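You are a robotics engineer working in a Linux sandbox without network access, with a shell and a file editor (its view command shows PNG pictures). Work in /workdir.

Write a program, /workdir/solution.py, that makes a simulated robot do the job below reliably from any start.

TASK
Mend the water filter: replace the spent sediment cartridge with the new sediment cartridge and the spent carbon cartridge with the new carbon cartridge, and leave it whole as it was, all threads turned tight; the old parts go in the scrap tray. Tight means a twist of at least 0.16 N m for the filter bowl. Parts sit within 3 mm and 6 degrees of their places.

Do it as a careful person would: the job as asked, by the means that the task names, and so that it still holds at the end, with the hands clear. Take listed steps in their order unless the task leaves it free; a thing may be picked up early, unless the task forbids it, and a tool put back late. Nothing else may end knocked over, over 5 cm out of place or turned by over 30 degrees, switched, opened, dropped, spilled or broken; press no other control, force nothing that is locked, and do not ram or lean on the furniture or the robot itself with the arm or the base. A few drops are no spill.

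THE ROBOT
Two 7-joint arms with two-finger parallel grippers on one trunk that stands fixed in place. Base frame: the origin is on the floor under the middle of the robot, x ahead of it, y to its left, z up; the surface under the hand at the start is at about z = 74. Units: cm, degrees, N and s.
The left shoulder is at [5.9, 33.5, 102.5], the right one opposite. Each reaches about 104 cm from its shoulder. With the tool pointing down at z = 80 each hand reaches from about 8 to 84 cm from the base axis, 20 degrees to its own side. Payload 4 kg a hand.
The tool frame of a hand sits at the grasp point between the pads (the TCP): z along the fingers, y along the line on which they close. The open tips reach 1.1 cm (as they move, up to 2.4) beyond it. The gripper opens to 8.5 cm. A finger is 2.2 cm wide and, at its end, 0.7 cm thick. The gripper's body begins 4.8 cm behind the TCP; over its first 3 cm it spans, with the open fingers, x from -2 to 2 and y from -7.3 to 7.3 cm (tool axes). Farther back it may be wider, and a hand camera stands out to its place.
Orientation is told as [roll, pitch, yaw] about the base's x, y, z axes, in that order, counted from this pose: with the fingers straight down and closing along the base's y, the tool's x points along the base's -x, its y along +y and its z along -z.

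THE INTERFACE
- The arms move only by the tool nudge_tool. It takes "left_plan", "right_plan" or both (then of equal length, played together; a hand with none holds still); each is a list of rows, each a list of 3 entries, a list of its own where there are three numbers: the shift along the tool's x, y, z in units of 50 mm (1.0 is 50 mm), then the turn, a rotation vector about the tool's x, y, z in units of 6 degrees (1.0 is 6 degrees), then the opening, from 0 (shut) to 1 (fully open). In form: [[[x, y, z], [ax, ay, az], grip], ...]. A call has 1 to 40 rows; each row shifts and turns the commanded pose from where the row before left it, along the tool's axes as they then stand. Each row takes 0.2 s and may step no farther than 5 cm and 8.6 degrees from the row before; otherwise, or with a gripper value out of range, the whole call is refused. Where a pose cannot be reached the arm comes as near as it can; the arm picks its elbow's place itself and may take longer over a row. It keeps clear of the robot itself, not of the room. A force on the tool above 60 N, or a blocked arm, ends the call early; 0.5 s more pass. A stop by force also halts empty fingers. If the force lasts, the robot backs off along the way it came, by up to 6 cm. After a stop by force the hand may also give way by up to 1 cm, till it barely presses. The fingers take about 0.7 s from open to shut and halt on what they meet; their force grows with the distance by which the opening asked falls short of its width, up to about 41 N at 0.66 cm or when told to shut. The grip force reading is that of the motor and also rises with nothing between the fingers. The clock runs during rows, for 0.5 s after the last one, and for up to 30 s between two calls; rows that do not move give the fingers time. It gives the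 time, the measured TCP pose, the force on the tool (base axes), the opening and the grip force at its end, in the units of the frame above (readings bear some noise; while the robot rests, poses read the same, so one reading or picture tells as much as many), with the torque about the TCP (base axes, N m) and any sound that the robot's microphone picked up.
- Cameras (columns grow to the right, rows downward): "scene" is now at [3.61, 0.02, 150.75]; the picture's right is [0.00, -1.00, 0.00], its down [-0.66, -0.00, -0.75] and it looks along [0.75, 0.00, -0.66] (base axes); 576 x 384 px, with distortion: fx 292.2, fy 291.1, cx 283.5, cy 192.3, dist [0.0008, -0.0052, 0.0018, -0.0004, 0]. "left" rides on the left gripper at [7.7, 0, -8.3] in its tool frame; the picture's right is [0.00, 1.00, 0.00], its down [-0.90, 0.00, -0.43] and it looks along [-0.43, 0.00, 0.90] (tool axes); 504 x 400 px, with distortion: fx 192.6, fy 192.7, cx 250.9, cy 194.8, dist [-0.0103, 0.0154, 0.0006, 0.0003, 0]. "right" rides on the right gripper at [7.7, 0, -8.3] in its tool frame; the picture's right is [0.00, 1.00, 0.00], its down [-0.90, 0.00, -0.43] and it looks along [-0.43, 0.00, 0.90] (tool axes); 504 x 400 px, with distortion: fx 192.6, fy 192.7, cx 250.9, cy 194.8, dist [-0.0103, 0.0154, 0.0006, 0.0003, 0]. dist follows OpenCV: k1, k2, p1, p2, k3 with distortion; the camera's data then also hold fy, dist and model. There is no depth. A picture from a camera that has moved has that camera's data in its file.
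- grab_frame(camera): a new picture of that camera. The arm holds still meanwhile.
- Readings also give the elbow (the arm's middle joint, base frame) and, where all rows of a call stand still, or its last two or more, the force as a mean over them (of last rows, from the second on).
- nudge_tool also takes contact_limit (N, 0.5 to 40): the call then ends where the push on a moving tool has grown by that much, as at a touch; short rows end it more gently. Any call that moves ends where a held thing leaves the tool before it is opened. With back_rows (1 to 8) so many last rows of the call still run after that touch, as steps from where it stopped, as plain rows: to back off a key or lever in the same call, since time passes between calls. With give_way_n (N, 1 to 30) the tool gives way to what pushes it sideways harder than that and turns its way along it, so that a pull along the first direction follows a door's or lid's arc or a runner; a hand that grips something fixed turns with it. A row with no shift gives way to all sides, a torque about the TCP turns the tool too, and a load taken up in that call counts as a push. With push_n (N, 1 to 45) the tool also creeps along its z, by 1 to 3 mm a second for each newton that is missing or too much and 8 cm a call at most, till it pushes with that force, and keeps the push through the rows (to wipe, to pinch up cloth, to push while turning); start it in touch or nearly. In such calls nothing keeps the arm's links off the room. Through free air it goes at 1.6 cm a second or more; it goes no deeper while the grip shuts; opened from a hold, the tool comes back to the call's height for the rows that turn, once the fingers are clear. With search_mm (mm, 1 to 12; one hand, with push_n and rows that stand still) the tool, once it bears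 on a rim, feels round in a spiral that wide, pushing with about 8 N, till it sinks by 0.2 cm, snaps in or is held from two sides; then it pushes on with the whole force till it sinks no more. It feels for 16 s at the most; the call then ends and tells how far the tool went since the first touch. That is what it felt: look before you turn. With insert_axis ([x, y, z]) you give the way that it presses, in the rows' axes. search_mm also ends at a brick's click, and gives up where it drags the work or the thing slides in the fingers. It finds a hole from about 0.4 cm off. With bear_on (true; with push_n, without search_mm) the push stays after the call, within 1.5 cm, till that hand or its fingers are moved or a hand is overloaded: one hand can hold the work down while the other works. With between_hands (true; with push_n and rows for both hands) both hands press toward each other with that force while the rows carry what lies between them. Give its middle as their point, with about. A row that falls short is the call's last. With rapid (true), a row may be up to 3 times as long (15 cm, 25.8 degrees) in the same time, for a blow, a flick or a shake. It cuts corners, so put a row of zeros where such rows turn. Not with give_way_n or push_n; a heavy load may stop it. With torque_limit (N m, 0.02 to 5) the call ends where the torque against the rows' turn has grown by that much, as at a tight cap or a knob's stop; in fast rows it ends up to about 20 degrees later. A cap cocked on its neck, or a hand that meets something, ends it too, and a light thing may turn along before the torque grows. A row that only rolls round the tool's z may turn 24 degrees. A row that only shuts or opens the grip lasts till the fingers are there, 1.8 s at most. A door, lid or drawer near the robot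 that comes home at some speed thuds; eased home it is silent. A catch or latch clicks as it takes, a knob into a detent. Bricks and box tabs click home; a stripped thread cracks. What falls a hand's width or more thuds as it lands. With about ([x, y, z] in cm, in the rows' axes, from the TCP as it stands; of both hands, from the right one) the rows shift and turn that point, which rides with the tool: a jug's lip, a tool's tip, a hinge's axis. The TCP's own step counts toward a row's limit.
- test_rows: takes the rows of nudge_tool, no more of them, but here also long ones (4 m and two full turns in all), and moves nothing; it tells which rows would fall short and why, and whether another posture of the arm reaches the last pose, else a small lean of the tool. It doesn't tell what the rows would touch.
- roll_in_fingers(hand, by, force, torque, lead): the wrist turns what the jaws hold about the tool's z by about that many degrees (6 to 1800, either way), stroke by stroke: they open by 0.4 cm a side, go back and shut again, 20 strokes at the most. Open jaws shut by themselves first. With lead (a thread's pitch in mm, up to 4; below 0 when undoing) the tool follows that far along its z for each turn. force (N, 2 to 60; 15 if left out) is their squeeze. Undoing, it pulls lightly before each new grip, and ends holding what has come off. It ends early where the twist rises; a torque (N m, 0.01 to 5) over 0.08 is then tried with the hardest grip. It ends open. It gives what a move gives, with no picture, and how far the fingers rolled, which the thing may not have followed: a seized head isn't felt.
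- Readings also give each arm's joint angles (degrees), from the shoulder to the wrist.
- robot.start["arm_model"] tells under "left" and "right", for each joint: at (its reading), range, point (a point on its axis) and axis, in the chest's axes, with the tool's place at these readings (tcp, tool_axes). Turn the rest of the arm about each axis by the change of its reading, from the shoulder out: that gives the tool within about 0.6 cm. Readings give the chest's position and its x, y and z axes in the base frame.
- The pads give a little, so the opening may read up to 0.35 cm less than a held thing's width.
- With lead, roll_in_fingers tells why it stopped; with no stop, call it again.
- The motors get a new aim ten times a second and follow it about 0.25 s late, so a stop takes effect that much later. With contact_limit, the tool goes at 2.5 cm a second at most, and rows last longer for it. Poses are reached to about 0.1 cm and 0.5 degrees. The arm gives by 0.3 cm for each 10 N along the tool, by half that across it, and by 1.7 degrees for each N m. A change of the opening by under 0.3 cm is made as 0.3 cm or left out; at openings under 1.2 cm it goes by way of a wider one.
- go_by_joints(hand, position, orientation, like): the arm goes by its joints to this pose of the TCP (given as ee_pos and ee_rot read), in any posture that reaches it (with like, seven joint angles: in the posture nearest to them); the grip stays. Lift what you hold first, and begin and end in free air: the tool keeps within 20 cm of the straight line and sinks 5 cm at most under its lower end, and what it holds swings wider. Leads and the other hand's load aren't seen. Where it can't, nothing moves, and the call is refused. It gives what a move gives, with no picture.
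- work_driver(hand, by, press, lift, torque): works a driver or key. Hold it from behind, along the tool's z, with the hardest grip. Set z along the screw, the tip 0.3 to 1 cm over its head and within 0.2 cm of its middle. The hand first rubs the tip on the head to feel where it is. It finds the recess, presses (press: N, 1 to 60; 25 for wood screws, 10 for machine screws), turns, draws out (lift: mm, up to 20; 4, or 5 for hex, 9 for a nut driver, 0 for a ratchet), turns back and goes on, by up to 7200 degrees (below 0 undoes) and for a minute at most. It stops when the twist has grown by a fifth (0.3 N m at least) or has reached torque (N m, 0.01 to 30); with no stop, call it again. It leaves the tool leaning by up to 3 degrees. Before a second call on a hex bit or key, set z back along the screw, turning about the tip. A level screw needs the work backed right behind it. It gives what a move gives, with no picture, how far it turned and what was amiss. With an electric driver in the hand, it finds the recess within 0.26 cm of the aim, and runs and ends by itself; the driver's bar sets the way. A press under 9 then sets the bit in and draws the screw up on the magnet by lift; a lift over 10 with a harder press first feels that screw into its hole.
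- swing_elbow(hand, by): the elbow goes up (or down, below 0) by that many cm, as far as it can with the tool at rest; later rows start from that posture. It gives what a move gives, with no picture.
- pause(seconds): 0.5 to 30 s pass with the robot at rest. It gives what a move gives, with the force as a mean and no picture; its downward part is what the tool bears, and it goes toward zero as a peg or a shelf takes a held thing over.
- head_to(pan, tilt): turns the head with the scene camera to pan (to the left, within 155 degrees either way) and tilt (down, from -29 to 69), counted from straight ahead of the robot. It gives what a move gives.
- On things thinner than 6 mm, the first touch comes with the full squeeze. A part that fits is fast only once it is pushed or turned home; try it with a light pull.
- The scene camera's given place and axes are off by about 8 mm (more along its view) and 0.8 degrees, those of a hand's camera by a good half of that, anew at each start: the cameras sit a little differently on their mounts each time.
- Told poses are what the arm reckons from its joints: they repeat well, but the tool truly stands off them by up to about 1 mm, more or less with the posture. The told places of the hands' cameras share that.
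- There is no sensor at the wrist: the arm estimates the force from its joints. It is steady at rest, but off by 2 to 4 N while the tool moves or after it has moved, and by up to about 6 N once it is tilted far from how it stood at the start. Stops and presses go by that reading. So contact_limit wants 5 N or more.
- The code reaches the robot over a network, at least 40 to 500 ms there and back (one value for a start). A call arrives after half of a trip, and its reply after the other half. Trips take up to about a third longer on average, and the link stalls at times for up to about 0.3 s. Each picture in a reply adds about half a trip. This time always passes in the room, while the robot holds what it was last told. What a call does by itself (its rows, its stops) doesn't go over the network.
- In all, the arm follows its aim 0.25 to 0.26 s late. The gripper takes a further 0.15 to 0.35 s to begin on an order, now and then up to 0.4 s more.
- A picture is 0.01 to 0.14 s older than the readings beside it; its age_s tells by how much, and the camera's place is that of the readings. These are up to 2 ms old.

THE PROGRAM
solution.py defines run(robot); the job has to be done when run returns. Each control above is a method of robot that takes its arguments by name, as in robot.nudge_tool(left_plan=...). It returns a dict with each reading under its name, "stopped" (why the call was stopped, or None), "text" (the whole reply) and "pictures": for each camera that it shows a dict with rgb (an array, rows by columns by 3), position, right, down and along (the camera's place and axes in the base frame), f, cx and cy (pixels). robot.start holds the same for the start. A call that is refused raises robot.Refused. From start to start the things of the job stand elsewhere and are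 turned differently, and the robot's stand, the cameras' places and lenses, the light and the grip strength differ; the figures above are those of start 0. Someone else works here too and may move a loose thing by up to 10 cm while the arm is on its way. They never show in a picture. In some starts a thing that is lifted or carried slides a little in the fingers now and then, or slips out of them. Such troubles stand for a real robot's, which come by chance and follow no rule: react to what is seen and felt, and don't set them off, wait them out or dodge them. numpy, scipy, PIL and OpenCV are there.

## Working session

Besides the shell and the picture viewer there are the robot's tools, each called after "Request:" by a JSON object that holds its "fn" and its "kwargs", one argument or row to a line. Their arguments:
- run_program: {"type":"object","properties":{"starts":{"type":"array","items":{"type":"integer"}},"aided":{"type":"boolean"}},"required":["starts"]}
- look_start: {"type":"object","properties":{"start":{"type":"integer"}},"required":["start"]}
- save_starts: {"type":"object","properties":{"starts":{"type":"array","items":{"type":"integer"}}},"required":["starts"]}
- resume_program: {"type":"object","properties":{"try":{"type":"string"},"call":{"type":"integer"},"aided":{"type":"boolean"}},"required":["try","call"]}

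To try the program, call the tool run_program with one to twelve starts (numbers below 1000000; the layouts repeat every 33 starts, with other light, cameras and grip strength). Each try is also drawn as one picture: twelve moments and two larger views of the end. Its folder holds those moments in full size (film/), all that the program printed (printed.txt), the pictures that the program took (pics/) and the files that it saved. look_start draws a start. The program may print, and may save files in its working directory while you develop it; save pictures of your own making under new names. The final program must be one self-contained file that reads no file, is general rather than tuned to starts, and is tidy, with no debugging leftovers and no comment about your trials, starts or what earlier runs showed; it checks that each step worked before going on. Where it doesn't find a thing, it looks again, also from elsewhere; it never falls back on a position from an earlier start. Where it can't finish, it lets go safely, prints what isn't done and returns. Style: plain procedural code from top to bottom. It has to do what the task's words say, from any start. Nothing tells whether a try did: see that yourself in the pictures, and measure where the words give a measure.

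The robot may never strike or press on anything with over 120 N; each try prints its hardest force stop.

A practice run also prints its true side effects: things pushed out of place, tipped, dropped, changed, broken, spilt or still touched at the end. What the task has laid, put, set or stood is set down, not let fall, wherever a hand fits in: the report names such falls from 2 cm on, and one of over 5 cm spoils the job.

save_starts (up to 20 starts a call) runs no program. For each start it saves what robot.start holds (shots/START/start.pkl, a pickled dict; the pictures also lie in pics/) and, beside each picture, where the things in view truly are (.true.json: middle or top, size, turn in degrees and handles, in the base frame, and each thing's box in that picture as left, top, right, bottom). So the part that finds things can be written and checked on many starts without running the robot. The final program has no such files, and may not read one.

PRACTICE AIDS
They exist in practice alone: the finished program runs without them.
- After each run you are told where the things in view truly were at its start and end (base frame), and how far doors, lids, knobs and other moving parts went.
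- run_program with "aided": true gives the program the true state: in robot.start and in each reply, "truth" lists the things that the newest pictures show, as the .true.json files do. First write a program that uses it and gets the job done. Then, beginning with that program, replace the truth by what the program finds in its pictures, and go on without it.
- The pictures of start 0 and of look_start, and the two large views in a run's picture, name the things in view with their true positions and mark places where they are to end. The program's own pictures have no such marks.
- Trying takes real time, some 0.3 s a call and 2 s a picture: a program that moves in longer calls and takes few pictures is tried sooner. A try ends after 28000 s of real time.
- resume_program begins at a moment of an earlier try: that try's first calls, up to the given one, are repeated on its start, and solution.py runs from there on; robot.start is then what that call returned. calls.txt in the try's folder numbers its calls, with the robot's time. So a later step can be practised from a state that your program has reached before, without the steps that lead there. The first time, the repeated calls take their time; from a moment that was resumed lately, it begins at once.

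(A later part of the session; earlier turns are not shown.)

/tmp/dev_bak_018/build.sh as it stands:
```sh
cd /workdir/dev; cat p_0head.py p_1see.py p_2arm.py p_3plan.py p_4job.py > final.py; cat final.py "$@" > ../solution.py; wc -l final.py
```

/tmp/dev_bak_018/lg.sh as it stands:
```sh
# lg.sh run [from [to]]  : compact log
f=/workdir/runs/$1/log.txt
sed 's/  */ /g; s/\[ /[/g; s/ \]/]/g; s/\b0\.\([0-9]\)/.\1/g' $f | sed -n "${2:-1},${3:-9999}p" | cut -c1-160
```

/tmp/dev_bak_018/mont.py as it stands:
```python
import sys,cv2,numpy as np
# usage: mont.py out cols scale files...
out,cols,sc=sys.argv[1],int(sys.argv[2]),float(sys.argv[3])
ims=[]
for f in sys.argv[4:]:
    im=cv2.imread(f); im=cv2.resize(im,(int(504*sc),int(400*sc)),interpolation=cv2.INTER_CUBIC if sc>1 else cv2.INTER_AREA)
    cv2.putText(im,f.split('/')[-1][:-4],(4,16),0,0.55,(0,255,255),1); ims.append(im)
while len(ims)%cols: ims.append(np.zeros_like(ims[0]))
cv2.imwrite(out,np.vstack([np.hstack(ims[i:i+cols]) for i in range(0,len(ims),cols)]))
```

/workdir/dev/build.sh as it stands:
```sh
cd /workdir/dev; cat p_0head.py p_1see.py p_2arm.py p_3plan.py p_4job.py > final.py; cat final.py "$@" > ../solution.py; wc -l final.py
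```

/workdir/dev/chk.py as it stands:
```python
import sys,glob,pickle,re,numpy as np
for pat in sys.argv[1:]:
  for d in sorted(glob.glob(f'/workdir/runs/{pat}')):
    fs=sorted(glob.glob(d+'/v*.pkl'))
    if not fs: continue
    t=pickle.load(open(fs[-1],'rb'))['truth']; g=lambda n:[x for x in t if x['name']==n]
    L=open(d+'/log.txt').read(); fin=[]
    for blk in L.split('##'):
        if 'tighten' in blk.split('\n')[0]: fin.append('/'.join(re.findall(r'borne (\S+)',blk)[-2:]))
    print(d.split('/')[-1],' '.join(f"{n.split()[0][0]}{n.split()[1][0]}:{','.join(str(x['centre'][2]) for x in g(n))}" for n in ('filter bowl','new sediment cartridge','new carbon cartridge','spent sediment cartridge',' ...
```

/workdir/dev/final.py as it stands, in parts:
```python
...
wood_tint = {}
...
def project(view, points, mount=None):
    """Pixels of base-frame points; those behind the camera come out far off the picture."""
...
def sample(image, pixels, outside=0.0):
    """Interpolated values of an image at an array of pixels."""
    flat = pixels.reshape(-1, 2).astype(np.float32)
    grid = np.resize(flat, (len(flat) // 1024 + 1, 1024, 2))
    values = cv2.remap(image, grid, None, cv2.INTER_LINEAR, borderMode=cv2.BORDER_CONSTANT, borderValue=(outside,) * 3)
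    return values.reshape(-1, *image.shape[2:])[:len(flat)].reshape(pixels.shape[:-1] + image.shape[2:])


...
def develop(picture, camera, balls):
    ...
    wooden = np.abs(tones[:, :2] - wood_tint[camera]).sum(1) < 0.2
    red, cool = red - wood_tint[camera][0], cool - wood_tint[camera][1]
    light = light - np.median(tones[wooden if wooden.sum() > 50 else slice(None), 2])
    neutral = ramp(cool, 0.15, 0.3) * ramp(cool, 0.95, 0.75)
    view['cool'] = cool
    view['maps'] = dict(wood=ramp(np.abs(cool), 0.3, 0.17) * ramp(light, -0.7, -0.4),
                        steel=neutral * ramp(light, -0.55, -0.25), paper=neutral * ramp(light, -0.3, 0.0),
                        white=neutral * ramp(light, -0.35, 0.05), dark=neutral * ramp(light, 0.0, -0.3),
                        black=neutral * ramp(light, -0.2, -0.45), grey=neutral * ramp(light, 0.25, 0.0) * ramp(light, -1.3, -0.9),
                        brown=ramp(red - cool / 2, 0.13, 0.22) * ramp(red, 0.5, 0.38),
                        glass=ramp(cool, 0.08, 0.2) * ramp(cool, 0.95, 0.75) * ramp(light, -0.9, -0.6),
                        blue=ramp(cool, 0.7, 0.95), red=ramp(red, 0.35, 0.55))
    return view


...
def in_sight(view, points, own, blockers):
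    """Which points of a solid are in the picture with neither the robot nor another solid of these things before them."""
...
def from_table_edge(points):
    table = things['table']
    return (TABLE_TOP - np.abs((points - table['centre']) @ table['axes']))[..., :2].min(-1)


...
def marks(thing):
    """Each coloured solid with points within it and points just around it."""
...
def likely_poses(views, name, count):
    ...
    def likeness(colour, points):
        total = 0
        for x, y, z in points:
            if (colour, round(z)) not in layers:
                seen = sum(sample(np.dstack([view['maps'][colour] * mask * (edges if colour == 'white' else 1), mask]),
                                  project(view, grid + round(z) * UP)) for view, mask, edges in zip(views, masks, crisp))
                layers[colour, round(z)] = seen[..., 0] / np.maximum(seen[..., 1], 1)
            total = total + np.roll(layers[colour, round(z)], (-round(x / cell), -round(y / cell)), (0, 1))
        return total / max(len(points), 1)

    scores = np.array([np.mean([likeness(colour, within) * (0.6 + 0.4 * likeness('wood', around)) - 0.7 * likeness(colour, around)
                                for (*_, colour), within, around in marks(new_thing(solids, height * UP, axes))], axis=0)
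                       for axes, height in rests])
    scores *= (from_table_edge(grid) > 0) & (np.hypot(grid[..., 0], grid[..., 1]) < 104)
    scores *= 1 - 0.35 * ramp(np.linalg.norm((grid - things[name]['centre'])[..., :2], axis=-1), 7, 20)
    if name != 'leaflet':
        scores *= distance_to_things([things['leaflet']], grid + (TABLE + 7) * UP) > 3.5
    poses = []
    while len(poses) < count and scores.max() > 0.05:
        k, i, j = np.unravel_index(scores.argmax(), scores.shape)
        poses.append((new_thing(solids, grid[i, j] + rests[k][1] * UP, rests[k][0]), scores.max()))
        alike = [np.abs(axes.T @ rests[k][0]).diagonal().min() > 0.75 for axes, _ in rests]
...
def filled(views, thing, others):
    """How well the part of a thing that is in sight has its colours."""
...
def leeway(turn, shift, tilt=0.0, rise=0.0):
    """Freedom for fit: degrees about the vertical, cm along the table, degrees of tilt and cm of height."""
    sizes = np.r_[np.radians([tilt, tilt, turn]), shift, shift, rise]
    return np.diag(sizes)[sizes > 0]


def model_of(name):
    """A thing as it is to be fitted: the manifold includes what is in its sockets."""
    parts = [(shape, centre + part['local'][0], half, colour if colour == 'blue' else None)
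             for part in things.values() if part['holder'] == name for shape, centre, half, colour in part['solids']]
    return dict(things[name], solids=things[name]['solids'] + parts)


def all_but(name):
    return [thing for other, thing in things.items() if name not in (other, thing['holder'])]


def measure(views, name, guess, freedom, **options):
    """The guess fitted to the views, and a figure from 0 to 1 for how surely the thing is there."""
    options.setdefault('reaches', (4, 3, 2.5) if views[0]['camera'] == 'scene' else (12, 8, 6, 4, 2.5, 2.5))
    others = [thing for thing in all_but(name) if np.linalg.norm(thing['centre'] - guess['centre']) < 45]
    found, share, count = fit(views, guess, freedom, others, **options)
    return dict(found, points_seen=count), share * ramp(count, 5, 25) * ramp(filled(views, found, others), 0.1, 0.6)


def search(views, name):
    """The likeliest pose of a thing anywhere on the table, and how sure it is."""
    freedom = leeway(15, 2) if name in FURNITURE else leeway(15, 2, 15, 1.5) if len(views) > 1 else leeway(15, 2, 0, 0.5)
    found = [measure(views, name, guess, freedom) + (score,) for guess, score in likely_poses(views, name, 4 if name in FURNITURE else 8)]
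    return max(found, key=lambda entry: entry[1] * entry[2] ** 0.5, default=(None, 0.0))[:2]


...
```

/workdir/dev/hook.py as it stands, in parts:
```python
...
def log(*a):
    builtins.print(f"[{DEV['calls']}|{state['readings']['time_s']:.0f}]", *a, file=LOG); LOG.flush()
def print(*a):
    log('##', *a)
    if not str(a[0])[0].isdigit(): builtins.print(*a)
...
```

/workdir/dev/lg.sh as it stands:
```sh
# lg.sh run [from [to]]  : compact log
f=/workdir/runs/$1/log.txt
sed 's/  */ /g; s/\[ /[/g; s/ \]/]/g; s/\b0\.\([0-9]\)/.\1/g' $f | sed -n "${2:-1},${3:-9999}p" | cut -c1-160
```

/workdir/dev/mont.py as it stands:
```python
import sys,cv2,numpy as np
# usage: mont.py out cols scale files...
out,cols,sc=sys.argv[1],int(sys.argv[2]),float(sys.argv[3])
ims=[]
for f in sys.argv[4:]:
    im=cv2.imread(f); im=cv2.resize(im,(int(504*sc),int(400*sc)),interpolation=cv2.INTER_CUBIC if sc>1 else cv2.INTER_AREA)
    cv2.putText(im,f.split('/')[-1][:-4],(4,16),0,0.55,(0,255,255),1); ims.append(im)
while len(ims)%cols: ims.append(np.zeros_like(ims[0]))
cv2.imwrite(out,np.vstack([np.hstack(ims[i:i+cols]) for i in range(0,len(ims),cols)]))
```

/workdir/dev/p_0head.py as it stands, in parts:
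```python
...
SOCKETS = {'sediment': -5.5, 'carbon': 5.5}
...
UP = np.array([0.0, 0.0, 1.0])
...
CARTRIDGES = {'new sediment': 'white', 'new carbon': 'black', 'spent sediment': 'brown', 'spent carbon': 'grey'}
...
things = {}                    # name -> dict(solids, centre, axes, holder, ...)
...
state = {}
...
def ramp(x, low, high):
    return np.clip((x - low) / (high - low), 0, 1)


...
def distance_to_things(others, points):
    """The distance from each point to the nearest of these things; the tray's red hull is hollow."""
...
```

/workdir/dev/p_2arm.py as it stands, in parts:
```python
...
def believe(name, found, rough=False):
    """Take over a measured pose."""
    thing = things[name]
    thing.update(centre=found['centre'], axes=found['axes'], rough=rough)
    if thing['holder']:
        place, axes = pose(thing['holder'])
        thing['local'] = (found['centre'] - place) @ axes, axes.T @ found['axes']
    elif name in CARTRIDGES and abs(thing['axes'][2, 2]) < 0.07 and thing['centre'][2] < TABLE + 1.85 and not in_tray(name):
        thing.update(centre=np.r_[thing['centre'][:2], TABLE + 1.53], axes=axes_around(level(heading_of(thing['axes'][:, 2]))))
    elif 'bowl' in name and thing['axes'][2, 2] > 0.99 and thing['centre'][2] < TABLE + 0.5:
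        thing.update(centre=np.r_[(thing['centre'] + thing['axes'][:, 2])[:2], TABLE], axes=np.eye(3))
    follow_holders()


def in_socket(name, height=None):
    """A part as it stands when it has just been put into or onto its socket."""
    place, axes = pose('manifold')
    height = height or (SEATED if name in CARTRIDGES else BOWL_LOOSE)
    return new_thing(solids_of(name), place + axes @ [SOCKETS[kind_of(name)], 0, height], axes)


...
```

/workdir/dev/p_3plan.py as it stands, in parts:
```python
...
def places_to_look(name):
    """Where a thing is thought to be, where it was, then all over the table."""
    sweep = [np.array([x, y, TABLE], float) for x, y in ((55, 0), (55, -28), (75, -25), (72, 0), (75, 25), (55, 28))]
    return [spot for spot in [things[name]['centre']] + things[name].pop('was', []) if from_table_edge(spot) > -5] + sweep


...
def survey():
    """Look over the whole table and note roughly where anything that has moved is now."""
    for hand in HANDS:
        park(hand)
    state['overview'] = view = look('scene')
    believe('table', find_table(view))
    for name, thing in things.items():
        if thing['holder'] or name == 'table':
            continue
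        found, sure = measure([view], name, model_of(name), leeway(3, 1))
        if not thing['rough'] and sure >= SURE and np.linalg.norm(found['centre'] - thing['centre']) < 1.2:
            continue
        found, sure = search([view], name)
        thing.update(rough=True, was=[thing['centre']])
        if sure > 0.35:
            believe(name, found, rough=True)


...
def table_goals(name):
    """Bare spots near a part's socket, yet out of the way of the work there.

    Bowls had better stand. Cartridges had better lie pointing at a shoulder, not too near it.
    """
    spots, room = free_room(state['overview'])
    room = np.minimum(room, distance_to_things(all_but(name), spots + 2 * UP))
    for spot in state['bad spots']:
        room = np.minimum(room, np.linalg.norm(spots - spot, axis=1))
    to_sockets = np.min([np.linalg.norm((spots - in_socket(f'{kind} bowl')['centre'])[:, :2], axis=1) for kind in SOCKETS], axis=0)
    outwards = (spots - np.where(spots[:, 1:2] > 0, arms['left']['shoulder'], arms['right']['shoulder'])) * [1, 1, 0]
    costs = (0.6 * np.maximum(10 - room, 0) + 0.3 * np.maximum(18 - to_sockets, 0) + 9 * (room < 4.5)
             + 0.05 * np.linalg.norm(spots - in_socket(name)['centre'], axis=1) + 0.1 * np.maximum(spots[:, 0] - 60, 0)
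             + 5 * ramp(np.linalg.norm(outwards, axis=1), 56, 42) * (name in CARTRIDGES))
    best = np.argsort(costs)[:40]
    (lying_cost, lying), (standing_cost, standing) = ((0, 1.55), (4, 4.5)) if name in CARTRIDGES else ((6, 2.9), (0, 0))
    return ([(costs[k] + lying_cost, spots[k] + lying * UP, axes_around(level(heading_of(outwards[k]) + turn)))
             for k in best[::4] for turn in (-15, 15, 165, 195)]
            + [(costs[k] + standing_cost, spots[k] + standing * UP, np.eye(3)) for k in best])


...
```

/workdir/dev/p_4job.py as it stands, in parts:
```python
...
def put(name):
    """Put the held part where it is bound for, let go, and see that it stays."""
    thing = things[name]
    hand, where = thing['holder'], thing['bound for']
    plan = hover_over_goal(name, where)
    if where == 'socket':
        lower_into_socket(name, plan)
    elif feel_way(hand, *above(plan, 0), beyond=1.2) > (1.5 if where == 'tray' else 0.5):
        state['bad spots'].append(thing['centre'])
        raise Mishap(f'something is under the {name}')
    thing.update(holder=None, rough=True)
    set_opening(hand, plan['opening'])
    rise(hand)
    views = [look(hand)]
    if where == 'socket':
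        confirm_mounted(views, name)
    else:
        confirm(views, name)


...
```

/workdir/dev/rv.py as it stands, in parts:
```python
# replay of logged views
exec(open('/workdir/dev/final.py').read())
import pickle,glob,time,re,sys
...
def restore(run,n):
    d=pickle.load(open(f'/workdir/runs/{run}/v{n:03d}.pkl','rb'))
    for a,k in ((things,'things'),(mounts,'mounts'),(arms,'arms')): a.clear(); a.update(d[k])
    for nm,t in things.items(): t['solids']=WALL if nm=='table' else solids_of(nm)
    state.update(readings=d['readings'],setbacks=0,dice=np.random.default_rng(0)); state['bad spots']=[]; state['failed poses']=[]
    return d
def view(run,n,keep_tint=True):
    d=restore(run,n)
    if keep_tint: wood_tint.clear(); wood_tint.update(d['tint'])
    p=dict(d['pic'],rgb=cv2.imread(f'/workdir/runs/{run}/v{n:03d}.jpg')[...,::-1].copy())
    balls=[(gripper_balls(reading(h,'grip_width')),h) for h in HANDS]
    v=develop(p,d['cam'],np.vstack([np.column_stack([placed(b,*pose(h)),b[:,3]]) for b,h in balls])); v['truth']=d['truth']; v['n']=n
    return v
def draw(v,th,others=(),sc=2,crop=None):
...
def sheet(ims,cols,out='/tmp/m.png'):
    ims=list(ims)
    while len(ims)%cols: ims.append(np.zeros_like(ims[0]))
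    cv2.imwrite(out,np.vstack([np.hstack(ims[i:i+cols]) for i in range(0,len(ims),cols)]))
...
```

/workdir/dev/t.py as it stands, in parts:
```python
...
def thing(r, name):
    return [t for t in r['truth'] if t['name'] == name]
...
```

```bash
cd /workdir/dev; sh lg.sh 022_start11 | grep -v 'test:\|SWING\|borne' | awk '/take the spent carbon/{f=1} f' | grep -v ' s leaflet\|SEARCH leaflet\| s manifold' | head -30 | cut -c1-140; echo ...;  sh lg.sh 022_start11 | grep -v 'test:\|SWING\|borne' | awk '/look the work/{f=1} f' | grep -v ' s leaflet\|SEARCH leaflet\| s manifold' | head -50 | cut -c1-140
```

```text
[359|740] ## 740 s: take the spent carbon cartridge
[359|740] plan left c1.8 slant55 lean55 y0 o5.4 r11 [55.75 -1.68 85.29] post[46. 48. 35. 93. 48.]
[366|766] v51 l manifold 1.00 n52 d[.16 .2 0.] err [.12 .16 0.] tilt 0/0
[368|770] v52 l manifold .76 n78 d[.19 .15 0.] err [.15 .11 0.] tilt 0/0
[369|774] at [-.05 -.01 0.] [56.1, 47.2, -1.3, 105.6, 94.4, 48.4, 34.0]
[372|780] ## 780 s: put the spent carbon down (tray)
[373|780] v53 HAND 1.00 was [1.23 -0. 2.46] 55 now [1.13 .03 2.41] 55 true [1.21 -.04 2.55] 55
[379|794] v54 HAND 1.00 was [1.13 .03 2.41] 55 now [1.22 .01 2.46] 55 true [1.23 -.04 2.52] 55
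[379|794] v54 l tray .71 n31 d[-.02 -.13 0.] err [-.05 -.13 0.] tilt 0/None
[382|798] drop left c4.5 slant55 lean35 y-0 o4.1 r15 [64.51 29.01 77.21] post[60. 63. -125. 39. 60.] [27.0, 73.6, -109.6]
[383|807] stop: the force on the tool ch [64.47, 29.0, 77.28] F [.8, .4, 3.3] Tz .01 w 3.0 19
[383|807] feel short .07
[386|811] v55 l spent carbon .58 n58 d[-.36 .1 -0.] err [0. -.02 .07] tilt 90/90
[386|811] ## 811 s: take the new carbon cartridge
[386|811] plan right c2.9 slant35 lean55 y-0 o5.4 r15 [56.98 -36.45 76.42] post[61. 82. 145. -44. 69.]
[392|823] v56 r new carbon .98 n57 d[-.05 .08 0.] err [.01 .01 .03] tilt 90/90
[395|829] v57 r new carbon .98 n57 d[.01 -.07 0.] err [.03 -.06 .03] tilt 90/90
[398|836] at [-.01 -.08 -.02] [30.3, 69.4, 19.1, 71.1, 29.2, 74.3, -135.9]
[401|842] ## 842 s: put the new carbon down (socket)
[402|842] v58 HAND 1.00 was [.81 0. 2.73] 35 now [.76 -.04 2.71] 35 true [.72 -.05 2.74] 35
[405|849] v59 HAND 1.00 was [.76 -.04 2.71] 35 now [.78 -.06 2.74] 35 true [.74 -.03 2.82] 35
[405|849] v59 r manifold .94 n121 d[.09 -.07 0.] err [.05 -.11 0.] tilt 0/0
[408|853] drop right c0.6 slant35 lean35 y0 o4.1 r11 [56.68 -2.42 85.59] post[47. 30. 79. 61. 39.] [-33.7, 36.8, -107.2]
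[410|857] v60 HAND .88 was [.78 -.06 2.74] 35 now [.77 -.06 2.71] 35 true [.75 -.03 2.67] 35
[410|857] v60 r manifold .82 n99 d[-.05 0. 0.] err [-0. -.1 0.] tilt 0/0
[412|863] stop: the force on the tool ch [56.66, -2.4, 85.58] F [-1.6, -.2, 3.9] Tz -.09 w 3.08 14
[412|863] feel short .01
[415|867] v61 r new carbon .85 n41 d[.04 .01 .03] err [.07 -.07 .03] tilt 0/180
[415|867] v61 r new carbon .55 n44 d[.04 .01 -.14] err [.07 -.07 1.66] tilt 0/180
[415|867] ## 867 s: take the carbon bowl
...
[496|1046] ## 1046 s: look the work over
[499|1051] v71 s tray .90 n80 d[.87 -.25 0.] err [.84 -.25 0.] tilt 0/None
[499|1051] v71 s spent sediment .58 n57 d[.82 -.22 0.] err [.34 -.13 .09] tilt 90/90
[499|1051] v71 s spent carbon .05 n56 d[.3 -.01 0.] err [.3 -.03 .07] tilt 90/90
[499|1051] v71 s SEARCH spent carbon .35 [63.24 56.97 78.82] err [-1.26 25.47 2.92] tilt 0/90
[499|1051] ## 1051 s: look at the spent carbon
[506|1061] v73 l SEARCH spent carbon .54 [38.54 29.34 80.46] err [-25.96 -2.16 4.56] tilt 7/90
[514|1074] v75 l SEARCH spent carbon .57 [56.88 57.7 79.21] err [-7.62 26.2 3.31] tilt 7/90
[521|1085] v77 l SEARCH spent carbon .56 [36.91 30.24 78.99] err [-27.59 -1.26 3.09] tilt 0/90
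[521|1085] ## 1085 s: take the spent carbon cartridge
[521|1085] plan left c1.5 slant55 lean55 y0 o5.4 r15 [36.6 29.02 81.39] post[38. 61. 10. 49. 49.]
[524|1093] v78 l spent carbon .00 n39 d[.5 -.1 0.] err [-27.09 -1.37 3.09] tilt 0/90
[524|1093] ## the spent carbon is not where it was
[527|1100] v79 s tray .99 n80 d[.87 -.16 0.] err [.84 -.16 0.] tilt 0/None
[527|1100] v79 s spent sediment .58 n57 d[.81 -.22 0.] err [.33 -.13 .09] tilt 90/90
[527|1100] v79 s spent carbon .00 n57 d[-.03 .08 0.] err [-27.62 -1.18 3.09] tilt 0/90
[527|1100] v79 s SEARCH spent carbon .18 [44.54 57.08 75.73] err [-19.96 25.58 -.17] tilt 90/90
[527|1100] ## 1100 s: look at the spent carbon
[534|1112] v81 l SEARCH spent carbon .52 [67.51 57.28 76.19] err [3.01 25.78 .29] tilt 84/90
[541|1122] v83 l SEARCH spent carbon .84 [67.11 57.32 76.14] err [2.61 25.82 .24] tilt 76/90
[549|1136] v85 l SEARCH spent carbon .36 [39.12 26.82 77.91] err [-25.38 -4.68 2.01] tilt 72/90
[560|1156] v87 r manifold .91 n298 d[-.02 .04 0.] err [-.06 -.11 0.] tilt 0/0
[560|1156] v87 r spent carbon .00 n0 d[0. 0. 0.] err [-7.57 -33.08 7.] tilt 0/90
[560|1156] v87 r spent carbon .44 n34 d[.1 .12 -.42] err [-7.47 -32.96 8.38] tilt 1/90
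[560|1156] v87 r SEARCH spent carbon .46 [37.57 24.4 76.03] err [-26.93 -7.1 .13] tilt 84/90
[568|1170] v89 r SEARCH spent carbon .53 [59.59 -63.73 76.67] err [-4.91 -95.23 .77] tilt 81/90
[575|1181] v91 r SEARCH spent carbon .78 [75.04 -61.6 76.16] err [10.54 -93.1 .26] tilt 75/90
[583|1193] v93 r SEARCH spent carbon .34 [77.11 -63.4 78.55] err [12.61 -94.9 2.65] tilt 9/90
[590|1206] v95 r manifold .93 n268 d[.01 -.11 0.] err [-.05 -.22 0.] tilt 0/0
[590|1206] v95 r spent carbon .00 n0 d[0. 0. 0.] err [-7.56 -33.2 7.] tilt 0/90
[590|1206] v95 r spent carbon .35 n17 d[.01 .06 -.44] err [-7.55 -33.13 8.36] tilt 0/90
[590|1206] v95 r SEARCH spent carbon .31 [87.33 56.63 76.11] err [22.83 25.13 .21] tilt 86/90
[600|1224] v97 l SEARCH spent carbon .49 [38.07 30. 75.93] err [-26.43 -1.5 .03] tilt 86/90
[607|1234] v99 l SEARCH spent carbon .43 [36.96 30.68 75.07] err [-27.54 -.82 -.83] tilt 90/90
[607|1234] ## the spent carbon is nowhere to be seen
[610|1239] v100 s tray .99 n80 d[.87 -.16 0.] err [.85 -.16 0.] tilt 0/None
[610|1239] v100 s spent sediment .60 n57 d[.82 -.21 0.] err [.34 -.12 .09] tilt 90/90
[610|1239] v100 s spent carbon .00 n57 d[-.01 .05 0.] err [-27.6 -1.21 3.09] tilt 0/90
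[610|1239] v100 s SEARCH spent carbon .29 [40.72 56.55 78.79] err [-23.78 25.05 2.89] tilt 0/90
[610|1239] ## 1239 s: look at the spent carbon
[617|1250] v102 l SEARCH spent carbon .77 [67. 57.31 76.13] err [2.5 25.81 .23] tilt 77/90
[624|1262] v104 l SEARCH spent carbon .30 [39.04 29.19 78.6] err [-25.46 -2.31 2.7] tilt 2/90
[631|1273] v106 l SEARCH spent carbon .81 [66.78 57.36 76.06] err [2.28 25.86 .16] tilt 77/90
[639|1286] v108 l SEARCH spent carbon .29 [39.17 29.36 78.62] err [-25.33 -2.14 2.72] tilt 3/90
[648|1301] v110 r manifold .91 n298 d[-.02 .1 0.] err [-.07 -.11 0.] tilt 0/0
[648|1301] v110 r spent carbon .00 n0 d[0. 0. 0.] err [-7.57 -33.09 7.] tilt 0/90
[648|1301] v110 r spent carbon .53 n34 d[-.04 .01 -.41] err [-7.61 -33.08 8.39] tilt 0/90
[648|1301] v110 r SEARCH spent carbon .45 [37.39 24.87 75.8] err [-27.11 -6.63 -.1] tilt 87/90
[655|1314] v112 r SEARCH spent carbon .86 [59.84 -63.63 76.79] err [-4.66 -95.13 .89] tilt 83/90
[662|1325] v114 r SEARCH spent carbon .27 [36.74 -55.38 74.75] err [-27.76 -86.88 -1.15] tilt 89/90
```

```bash
cd /workdir/dev && sh lg.sh 022_start3 | grep -v 'test:\|borne' | grep -B12 -A8 'slipped' | cut -c1-140; for r in 021_start22 021_start26 022_start17 022_start30; do echo $r; sh lg.sh $r | grep -v 'test:\|borne\|leaflet\| s manifold\| s tray' | grep -B4 -A6 'slipped' | cut -c1-130; done
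```

```text
[265|522] v40 l manifold .93 n134 d[-.02 .09 0.] err [.05 .04 0.] tilt 0/0
[265|522] v40 l sediment bowl .84 n82 d[.02 .02 -.23] err [.01 .04 -.25] tilt 0/0
[265|522] ## 522 s: unscrew the carbon bowl
[265|522] plan right c0.0 slant-0 lean0 y0 o6.4 r10 [58.91 -9.94 85.1] post[60. 61. -96. 0. 47.]
[270|530] v41 r manifold .95 n147 d[.08 -.07 0.] err [.12 -.03 0.] tilt 0/0
[275|536] v42 r manifold .88 n143 d[.01 -0. 0.] err [.13 -.03 0.] tilt 0/0
[279|544] at [-.01 -0. -.05] [10.7, 49.1, -25.1, 72.7, 21.2, 62.7, 82.1]
[280|545] SWING right [37.21, -27.71, 130.21] [36.4, -26.21, 130.69]
[313|629] SWING right [30.7, -13.49, 130.4] [33.01, -19.6, 131.8]
[320|644] ## 644 s: put the carbon bowl down (table)
[321|644] v43 HAND .77 was [.1 -0. 6.5] 0 now [.12 -.07 6.36] 0 true [.11 -.09 6.51] 0
[322|647] SWING right [27.89, -10.1, 130.18] [29.2, -16.72, 133.6]
[324|650] ## the carbon bowl slipped out of the fingers
[325|652] SOUND ['heard: thud, thud']
[328|655] v44 s leaflet .56 n109 d[.58 .03 0.] 
[328|655] v44 s SEARCH leaflet .65 [92.66 -10.71 87.2] 
[328|655] v44 s manifold .87 n127 d[-.03 .05 0.] err [.1 .02 0.] tilt 0/0
[328|655] v44 s tray 1.00 n80 d[.32 .27 0.] err [.27 .18 0.] tilt 0/None
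[328|655] v44 s new carbon 1.00 n57 d[.5 -.18 0.] err [.49 -.17 .03] tilt 90/90
[328|655] v44 s spent sediment .86 n50 d[.39 .36 0.] err [.29 .26 0.] tilt 90/90
[328|655] v44 s carbon bowl .16 n82 d[.39 .41 0.] err [-5.65 -31.73 -3.12] tilt 0/0
021_start22
[124|233] plan left c1.0 slant45 lean45 y0 o5.4 r11 [56.85 3.46 85.5] post[49. 47. 53. 68. 45.]
[127|243] v21 l manifold .96 n67 d[-.06 -.02 0.] err [.02 -.07 0.] tilt 0/0
[129|247] v22 l manifold .97 n96 d[-.05 -.05 0.] err [.03 -.1 0.] tilt 0/0
[130|250] at [.03 .03 0.] [56.6, 44.7, 8.9, 98.2, 63.0, 41.8, 55.9]
[133|256] ## the spent sediment slipped out of the fingers
[137|264] v23 s new sediment .98 n57 d[.25 -.38 0.] err [.31 -.44 .03] tilt 90/90
[137|264] v23 s new carbon 1.00 n57 d[-.31 -.3 0.] err [-.31 -.4 .03] tilt 90/90
[137|264] v23 s spent sediment .00 n10 d[0. -.05 0.] err [-.03 -.1 -7.4] tilt 0/0
[137|264] v23 s SEARCH spent sediment .86 [63.81 3.99 75.65] err [6.01 .09 -7.25] tilt 90/0
[137|264] v23 s sediment bowl .74 n82 d[.38 .56 0.] err [.44 .65 -.02] tilt 0/0
[137|264] ## 264 s: look at the spent sediment
021_start26
[354|652] plan right c0.1 slant-0 lean0 y0 o6.7 r15 [45.65 6.83 80.5] post[57. 53. 38. 0. 48.]
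[357|658] v57 r carbon bowl .93 n82 d[.28 .12 0.] err [-.07 -.05 -.02] tilt 0/0
[360|664] v58 r carbon bowl .94 n82 d[-.08 -.05 0.] err [-.15 -.1 -.02] tilt 0/0
[363|669] at [.09 -.03 -.06] [43.1, 48.4, -3.3, 79.1, 3.3, 52.5, -39.7]
[366|674] ## the carbon bowl slipped out of the fingers
[371|680] v59 s SEARCH tray .62 [62.41 24.93 74.] err [-.59 -.77 0.] tilt 0/None
[371|680] v59 s spent sediment .96 n52 d[-.37 -.43 0.] err [-.47 -.52 .12] tilt 90/90
[371|680] v59 s spent carbon .96 n51 d[-.86 -.73 0.] err [-.65 -.72 .13] tilt 90/90
[371|680] v59 s carbon bowl .78 n82 d[-.61 -.83 0.] err [-.87 -.5 1.48] tilt 0/0
[371|680] v59 s SEARCH carbon bowl .78 [46.15 6.25 73.76] err [.05 -.35 -.26] tilt 0/0
[371|680] ## 680 s: look at the tray
022_start17
[270|493] at [0. -.07 -.03] [27.1, 58.4, -4.8, 47.6, 4.5, 74.2, 96.8]
[309|586] ## 586 s: put the carbon bowl down (table)
[310|586] v43 HAND .82 was [-.11 0. 6.46] -0 now [-.05 .05 6.3] 0 true [-.16 -.02 6.54] -0
[311|589] SWING right [33.18, -7.81, 122.3] [34.41, -12.5, 125.8]
[313|591] ## the carbon bowl slipped out of the fingers
[317|595] v44 s new carbon 1.00 n57 d[.06 -.27 0.] err [-.09 -.22 .03] tilt 90/90
[317|595] v44 s spent sediment .93 n46 d[-.27 -.14 0.] err [-.24 -.18 .07] tilt 90/90
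[317|595] v44 s carbon bowl .24 n82 d[-.78 .24 0.] err [5.48 2.28 3.88] tilt 0/95
[317|595] v44 s SEARCH carbon bowl .47 [55.32 -19.09 76.92] err [6.07 4.7 .03] tilt 85/95
[317|595] ## 595 s: look at the carbon bowl
[324|606] v46 r SEARCH carbon bowl .96 [56.71 -17.69 77.12] err [-.15 .07 .13] tilt 84/95
022_start30
[163|289] plan left c0.0 slant-0 lean0 y0 o6.7 r15 [50.08 25.09 80.5] post[46. 39. -108. 0. 37.]
[168|296] v32 l sediment bowl .76 n82 d[.07 -.16 0.] err [.05 -.07 -.02] tilt 0/0
[171|302] v33 l sediment bowl .87 n82 d[.02 -0. 0.] err [.07 -.07 -.02] tilt 0/0
[174|307] at [-.03 -.01 -.02] [9.7, 37.2, -1.0, 104.2, 1.4, 38.9, -109.0]
[177|312] ## the sediment bowl slipped out of the fingers
[182|317] v34 s new carbon 1.00 n57 d[.4 .37 0.] err [.49 .42 .03] tilt 90/90
[182|317] v34 s spent sediment .70 n57 d[-.33 .07 0.] err [-.24 .08 .04] tilt 90/90
[182|317] v34 s sediment bowl .71 n82 d[-.91 -.69 0.] err [-.97 -.63 1.48] tilt 0/0
[182|317] v34 s SEARCH sediment bowl .76 [50.11 24.73 73.95] err [-.09 -.17 -.07] tilt 0/0
[182|317] ## 317 s: look at the sediment bowl
[189|329] SWING left [26.3, 39.99, 138.69] [24.6, 35.09, 140.19]
```

```bash
cd /workdir/dev && cat > a6.py <<'E'
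exec(open('rv.py').read())
d=restore('022_start3',44); print('table',things['table']['centre'],'bowl believed',things['carbon bowl']['centre'], from_table_edge(things['carbon bowl']['centre']))
import os
for f in sorted(glob.glob('/workdir/runs/02[12]_*/log.txt')):
    run=f.split('/')[-2]; restore(run,12); L=open(f).read(); o=[]
    for blk in L.split('##'):
        if 'bowl down (table)' in blk.split('\n')[0]:
            m=re.search(r'drop .*?\[(.*?)\]',blk)
            if m: p=np.array(m[1].split(),float); o.append(f"{p[:2].round()} e{from_table_edge(p):.0f}")
    print(run,'front',(things['table']['centre'][0]-40.5).round(),'man',things['manifold']['centre'][:2].round(),*o)
ims=[]
for n,name in ((55,'spent carbon'),(71,'spent carbon'),(71,'spent sediment')):
    v=view('022_start11',n); f,s=measure([v],name,things[name],leeway(3,1)); print(n,name,s,filled([v],f,all_but(name)))
    sc=2 if v['camera']!='scene' else 6
    ims.append(draw(v,f,all_but(name),sc,180)); v2=dict(v,rgb=np.dstack([v['maps'][CARTRIDGES[name]]*255]*3)); ims.append(draw(v2,f,all_but(name),sc,180))
sheet(ims,3)
E
python3 a6.py
```

```text
table [82. -7. 74.] bowl believed [ 55.15 -31.36  75.5 ] 13.65462164191014
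021_start1 front 38.0 man [61. -1.] [50. 19.] e13 [ 60. -45.] e18
021_start12 front 38.0 man [63.  1.] [50. 35.] e12 [50. -7.] e13
021_start22 front 42.0 man [61. -1.] [56. 27.] e13 [ 56. -43.] e14
021_start23 front 46.0 man [68. 15.] [60. 37.] e14 [60. -3.] e14
021_start24 front 32.0 man [ 48. -10.] [44. 11.] e11 [44. 11.] e11
021_start26 front 32.0 man [59. -9.] [46.  7.] e14 [46.  7.] e14
021_start8 front 42.0 man [67. -4.] [56. 17.] e13 [ 56. -35.] e14
021_start9 front 38.0 man [58.  6.] [50. 27.] e13 [50. 27.] e13
022_start11 front 38.0 man [58.  4.] [48. 25.] e11 [ 48. -15.] e11
022_start13 front 38.0 man [55. -2.] [50. 21.] e13 [ 48. -29.] e11
022_start14 front 42.0 man [60. -2.] [56. 21.] e14 [ 56. -43.] e14
022_start17 front 42.0 man [65.  4.] [54. 25.] e13
022_start19 front 32.0 man [53.  4.] [48. 25.] e16 [46. 23.] e13
022_start2 front 36.0 man [62.  3.] [50. 21.] e14 [52. 31.] e16 [48.  5.] e12
022_start20 front 32.0 man [55.  6.] [46. 27.] e14 [46. 27.] e13
022_start25 front 42.0 man [65. -7.] [ 54. -33.] e13 [ 54. -33.] e13
022_start28 front 32.0 man [55. -7.] [44. 15.] e13 [ 44. -39.] e13
022_start3 front 42.0 man [60. -5.] [54. 17.] e12
022_start30 front 38.0 man [55.  5.] [50. 25.] e12 [50. 39.] e12
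022_start6 front 36.0 man [60. -4.] [50. 17.] e14 [ 50. -45.] e14
55 spent carbon 0.5807220421988388 0.46610737
71 spent carbon 0.058281282761267254 0.16276446
71 spent sediment 0.5614035087719298 0.87943
```

View /tmp/m.png

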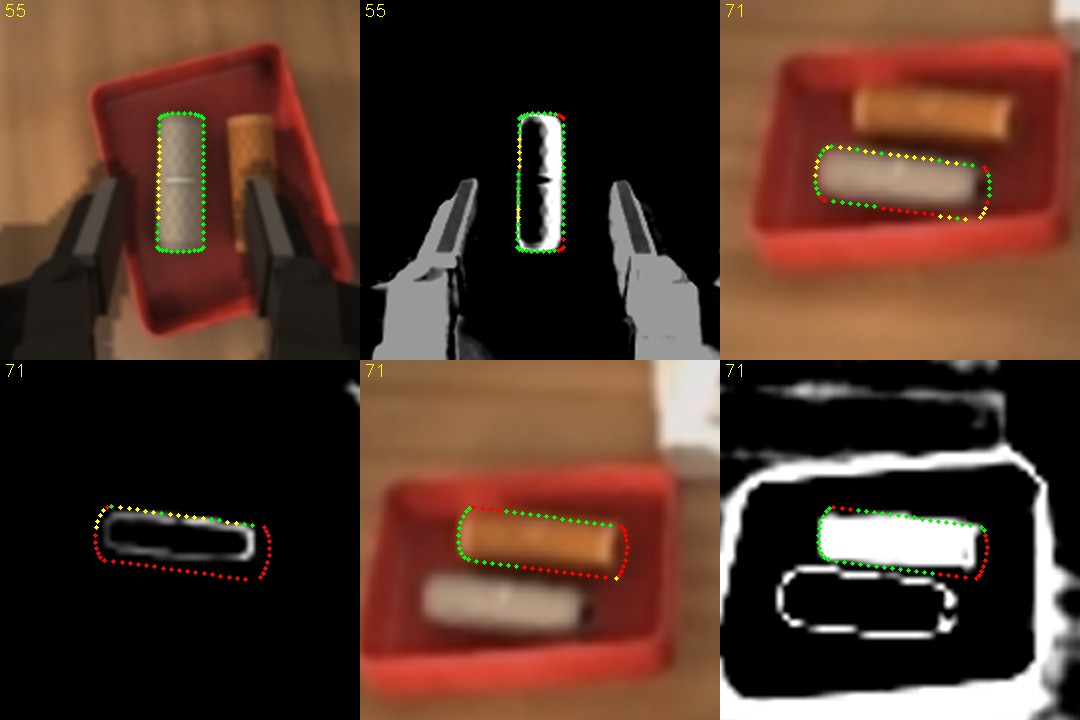

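```bash
cd /workdir/dev && cat > a7.py <<'E'
src=open('rv.py').read().replace("exec(open('/workdir/dev/final.py').read())","exec(open('/workdir/dev/final.py').read().replace(\"view['cool'] = cool\",\"view['cool'] = cool; view['tones']=np.dstack([red,cool,light]).astype(np.float32)\"))")
exec(src)
from collections import defaultdict
S=defaultdict(list); W=[]
for f in sorted(glob.glob('/workdir/runs/02[012]_*/log.txt')):
    run=f.split('/')[-2]; got=defaultdict(int)
    for l in open(f):
        m=re.search(r' v(\d+) ([lrs]) ([a-z ]+) ([\d.]+) n(\d+) .*err \[(.*?)\]',l)
        if not m or int(m[5])<40 or np.linalg.norm(np.array(m[6].split(),float))>0.9 or int(m[1])<10: continue
        n,name=int(m[1]),m[3]; key=(name.replace('sediment bowl','bowl').replace('carbon bowl','bowl'),m[2]=='s')
        got[key]+=1
        if got[key]>2: continue
        v=view(run,n); th=things[name]
        if abs(th['centre'][1])>100: continue
        fnd,s=measure([v],name,model_of(name),leeway(5,1))
        for solid,within,_ in marks(fnd):
            t=sample(v['tones'],project(v,within))[in_sight(v,within,solid,[fnd]+all_but(name))]
            if len(t)>8: S[solid[3],key[1]].append((run,n,*np.median(t,0),np.percentile(t[:,2],15),np.percentile(t[:,2],85)))
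    W.append((run,wood_tint['scene'],wood_tint['left']))
pickle.dump((dict(S),W),open('/tmp/S.pkl','wb'))
for k in sorted(S):
    a=np.array([x[2:] for x in S[k]]); q=lambda c:np.percentile(a[:,c],[0,5,50,95,100])
    print(k,len(a),'red',q(0),'cool',q(1),'light',q(2))
print(np.array([w[1] for w in W]).T)
E
python3 a7.py; python3 mont.py /tmp/m.png 3 0.8 ../runs/022_start11/v071.jpg ../runs/022_start11/v083.jpg ../runs/022_start11/v091.jpg
```

```text
('black', False) 50 red [-0.23 -0.22 -0.2  -0.12 -0.1 ] cool [0.31 0.34 0.51 0.55 0.58] light [-1.14 -0.94 -0.7  -0.51 -0.47]
('black', True) 17 red [-0.17 -0.17 -0.14 -0.11 -0.11] cool [0.33 0.33 0.36 0.45 0.46] light [-1.08 -1.06 -0.77 -0.58 -0.58]
('blue', False) 55 red [-0.57 -0.51 -0.44 -0.36 -0.34] cool [0.92 0.92 1.08 1.19 1.28] light [-0.28 -0.25 -0.15 -0.07 -0.01]
('blue', True) 6 red [-0.31 -0.31 -0.3  -0.25 -0.25] cool [0.69 0.72 0.82 0.85 0.85] light [-0.42 -0.42 -0.39 -0.34 -0.34]
('brown', False) 29 red [-0.03  0.15  0.17  0.2   0.24] cool [-0.5  -0.43 -0.27 -0.24  0.1 ] light [-0.39 -0.33 -0.24 -0.15  0.03]
('brown', True) 39 red [0.16 0.17 0.22 0.26 0.27] cool [-0.63 -0.45 -0.31 -0.23 -0.18] light [-0.55 -0.54 -0.4  -0.26 -0.03]
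('dark', False) 51 red [-0.25 -0.24 -0.23 -0.21 -0.2 ] cool [0.51 0.51 0.55 0.57 0.59] light [-0.85 -0.77 -0.59 -0.44 -0.31]
('dark', True) 43 red [-0.24 -0.23 -0.21 -0.2  -0.2 ] cool [0.46 0.47 0.51 0.55 0.55] light [-0.84 -0.79 -0.6  -0.47 -0.36]
('glass', False) 55 red [-0.2  -0.19 -0.16 -0.13 -0.12] cool [0.29 0.32 0.4  0.48 0.49] light [-0.39 -0.36 -0.19 -0.13 -0.  ]
('glass', True) 6 red [-0.13 -0.13 -0.12 -0.11 -0.11] cool [0.23 0.24 0.25 0.36 0.38] light [-0.25 -0.25 -0.23 -0.06 -0.05]
('grey', False) 25 red [-0.2  -0.2  -0.19 -0.18 -0.17] cool [0.38 0.39 0.42 0.44 0.44] light [-0.07 -0.06  0.04  0.19  0.47]
('grey', True) 24 red [-0.16 -0.15 -0.12 -0.08 -0.04] cool [0.25 0.26 0.35 0.38 0.39] light [-0.27 -0.23 -0.14 -0.03  0.16]
('red', True) 40 red [0.63 0.63 0.69 0.79 0.83] cool [-0.76 -0.67 -0.55 -0.47 -0.45] light [-1.09 -1.02 -0.91 -0.74 -0.63]
('steel', False) 56 red [-0.25 -0.24 -0.22 -0.21 -0.21] cool [0.5  0.5  0.53 0.57 0.58] light [-0.13 -0.04  0.23  0.41  0.51]
('steel', True) 43 red [-0.21 -0.21 -0.19 -0.17 -0.16] cool [0.41 0.43 0.46 0.49 0.51] light [-0.36 -0.27 -0.11  0.12  0.17]
('white', False) 54 red [-0.31 -0.26 -0.2  -0.15 -0.14] cool [0.28 0.35 0.46 0.56 0.66] light [-0.06  0.06  0.37  0.59  0.71]
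('white', True) 5 red [-0.23 -0.23 -0.21 -0.17 -0.16] cool [0.36 0.37 0.47 0.51 0.52] light [0.1  0.15 0.45 0.47 0.47]
[[ 0.28  0.24  0.27  0.3   0.29  0.27  0.34  0.21  0.26  0.25  0.28  0.3   0.29  0.31  0.28  0.24  0.3   0.25  0.3   0.22  0.27  0.27  0.29  0.3   0.24  0.22  0.26
   0.35]
 [-0.62 -0.58 -0.66 -0.67 -0.71 -0.63 -0.77 -0.57 -0.58 -0.63 -0.64 -0.67 -0.71 -0.7  -0.67 -0.58 -0.63 -0.6  -0.67 -0.56 -0.58 -0.61 -0.66 -0.68 -0.57 -0.54 -0.61
  -0.75]]
```

View /tmp/m.png

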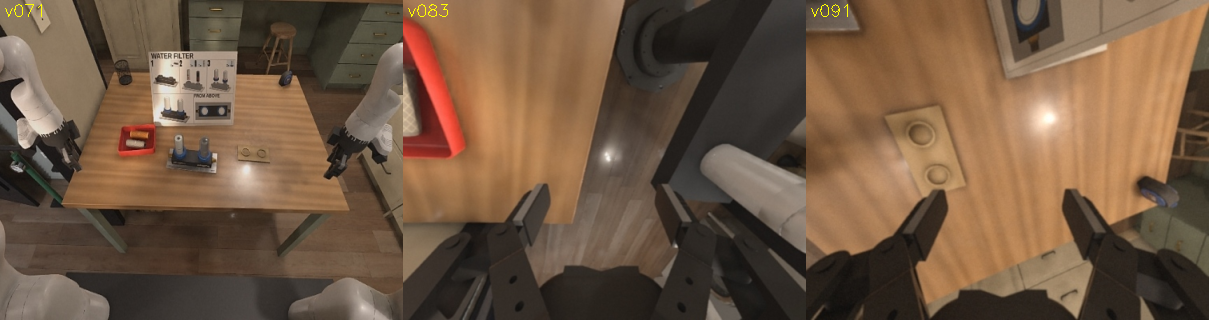

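```bash
cd /workdir/dev && sh lg.sh 022_start2 | grep -v 'test:\|borne\|SWING' | grep -B7 'is under' | cut -c1-140; cat > /tmp/e.py <<'E'
import sys; sys.path.insert(0,'/workdir/dev'); from ed import *
rep("black=neutral * ramp(light, -0.2, -0.45), grey=neutral * ramp(light, 0.25, 0.0) * ramp(light, -1.3, -0.9),",
    "black=neutral * ramp(light, -0.1, -0.35), grey=neutral * ramp(light, 0.9, 0.6) * ramp(light, -0.85, -0.55),")
rep("(edges if colour == 'white' else 1)","(edges if colour in ('white', 'grey') else 1)")
rep("scores *= (from_table_edge(grid) > 0) &","scores *= (from_table_edge(grid) > 2) &")
rep('''    return max(found, key=lambda entry: entry[1] * entry[2] ** 0.5, default=(None, 0.0))[:2]''',
'''    on_table = [entry for entry in found if from_table_edge(entry[0]['centre']) > 1.5]
    return max(on_table, key=lambda entry: entry[1] * entry[2] ** 0.5, default=(None, 0.0))[:2]''')
rep('''        thing.update(rough=True, was=[thing['centre']])
''','''        thing['rough'] = True
        thing.setdefault('was', [thing['centre']])
''')
rep("things[name].pop('was', [])","things[name].get('was', [])")
rep('''    thing.update(centre=found['centre'], axes=found['axes'], rough=rough)
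''','''    thing.update(centre=found['centre'], axes=found['axes'], rough=rough)
    if not rough:
        thing.pop('was', None)
''')
rep("+ 0.05 * np.linalg.norm(spots - in_socket(name)['centre'], axis=1) + 0.1 * np.maximum(spots[:, 0] - 60, 0)",
    "+ 0.09 * np.linalg.norm(spots - in_socket(name)['centre'], axis=1) + 0.1 * np.maximum(spots[:, 0] - 62, 0)\n             + 0.15 * np.maximum(24 - from_table_edge(spots), 0)")
rep('''    """Bare spots near a part's socket, yet out of the way of the work there.
''','''    """Bare spots near a part's socket, yet out of the way of the work there, and well in from the table's edge.
''')
rep("(1.5 if where == 'tray' else 0.5)","(1.5 if where == 'tray' else 0.75)")
E
python3 /tmp/e.py && sh build.sh hook.py && cat > a8.py <<'E'
exec(open('rv.py').read())
for f in sorted(glob.glob('/workdir/runs/02[12]_*/log.txt')):
    run=f.split('/')[-2]; state['overview']=view(run,9); restore(run,16); o=[]
    for k in SOCKETS:
        nm=k+' bowl'; g=min(table_goals(nm),key=lambda t:t[0]); o.append(f"{g[1][:2].round()} e{from_table_edge(g[1]):.0f} d{np.linalg.norm((g[1]-in_socket(nm)['centre'])[:2]):.0f} room{distance_to_things(all_but(nm),g[1]+2*UP):.0f}")
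    print(run,*o)
for n,k in ((55,1),(71,1)):
    v=view('022_start11',n); print(measure([v],'spent carbon',things['spent carbon'],leeway(3,1))[1], search([v],'spent carbon')[1], search([v],'spent carbon')[0]['centre'])
for n in (73,75,77,83,85,89,91,97,102,112):
    vs=[view('022_start11',i) for i in (n-1,n)]; f,s=search(vs,'spent carbon'); print(n,'%.2f'%s,f and f['centre'])
E
python3 a8.py
```

```text
[105|184] ## 184 s: put the sediment bowl down (table)
[106|184] v18 HAND .75 was [-.1 -0. 6.41] -0 now [-.21 .02 6.57] -1 true [.07 -.08 6.48] 1
[110|189] v19 HAND .92 was [-.21 .02 6.57] -1 now [.01 .01 5.86] 1 true [-.03 -.06 6.46] -0
[111|191] drop left c1.0 slant1 lean1 y0 o5.3 r15 [50.02 20.95 79.86] post[47. 39. 73. 1. 39.] [.3, 62.4, 74.9]
[112|198] stop: the force on the tool ch [50.01, 20.92, 80.54] F [-1.3, .3, .6] Tz .22 w 4.2 20
[114|201] stop: the force on the tool ch [50.05, 20.98, 80.54] F [-.5, .5, -.4] Tz .07 w 4.2 17
[114|201] feel short .68
[114|201] ## something is under the sediment bowl
1581 final.py
021_start1 [52. 19.] e14 d18 room10 [52. 19.] e14 d26 room10
021_start12 [50. -7.] e12 d17 room11 [50. -7.] e12 d17 room11
021_start22 [56. 27.] e14 d23 room10 [56. 27.] e14 d33 room10
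021_start23 [60. 37.] e14 d18 room10 [60. -3.] e14 d19 room14
021_start24 [ 66. -17.] e34 d18 room10 [ 64. -19.] e32 d20 room8
021_start26 [50. 11.] e18 d18 room11 [50. 11.] e18 d26 room11
021_start8 [60. 19.] e18 d18 room9 [ 62. -43.] e19 d35 room17
021_start9 [54. 29.] e16 d19 room11 [54. 29.] e16 d27 room11
022_start11 [48. 25.] e10 d19 room11 [ 74. -27.] e34 d31 room10
022_start13 [50. 21.] e12 d19 room10 [70.  7.] e32 d18 room11
022_start14 [56. 21.] e14 d18 room11 [74. 11.] e32 d20 room9
022_start17 [54. 33.] e12 d27 room11 [ 76. -13.] e34 d17 room9
022_start19 [48. 25.] e16 d18 room11 [48. 25.] e16 d25 room11
022_start2 [54. 23.] e18 d18 room10 [54. 23.] e18 d27 room10
022_start20 [48. 27.] e16 d17 room10 [46. 27.] e14 d28 room11
022_start25 [56. 13.] e14 d17 room10 [ 56. -33.] e14 d22 room11
022_start28 [50. 15.] e18 d17 room10 [50. 15.] e18 d28 room10
022_start3 [54. 17.] e12 d18 room10 [54. 17.] e12 d27 room10
022_start30 [50. 25.] e12 d18 room11 [70. -7.] e32 d19 room9
022_start6 [52. 37.] e16 d37 room11 [ 78. -43.] e24 d38 room16
1.0 1.0 [64.47 31.49 75.99]
0.7291908019355364 0.6140350877192983 [ 54.81 -18.37  75.74]
73 0.74 [64.44 31.33 76.02]
75 0.89 [64.51 31.46 76.05]
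77 0.30 [63.81 34.67 78.71]
83 0.15 [40.81 25.38 78.53]
85 0.80 [64.42 31.38 76.05]
89 0.56 [41.54 -3.57 76.39]
91 0.60 [ 75.05 -61.46  76.56]
97 0.90 [64.55 31.48 76.01]
102 0.18 [61.36 19.13 76.04]
112 0.68 [41.12 -3.4  75.74]
```

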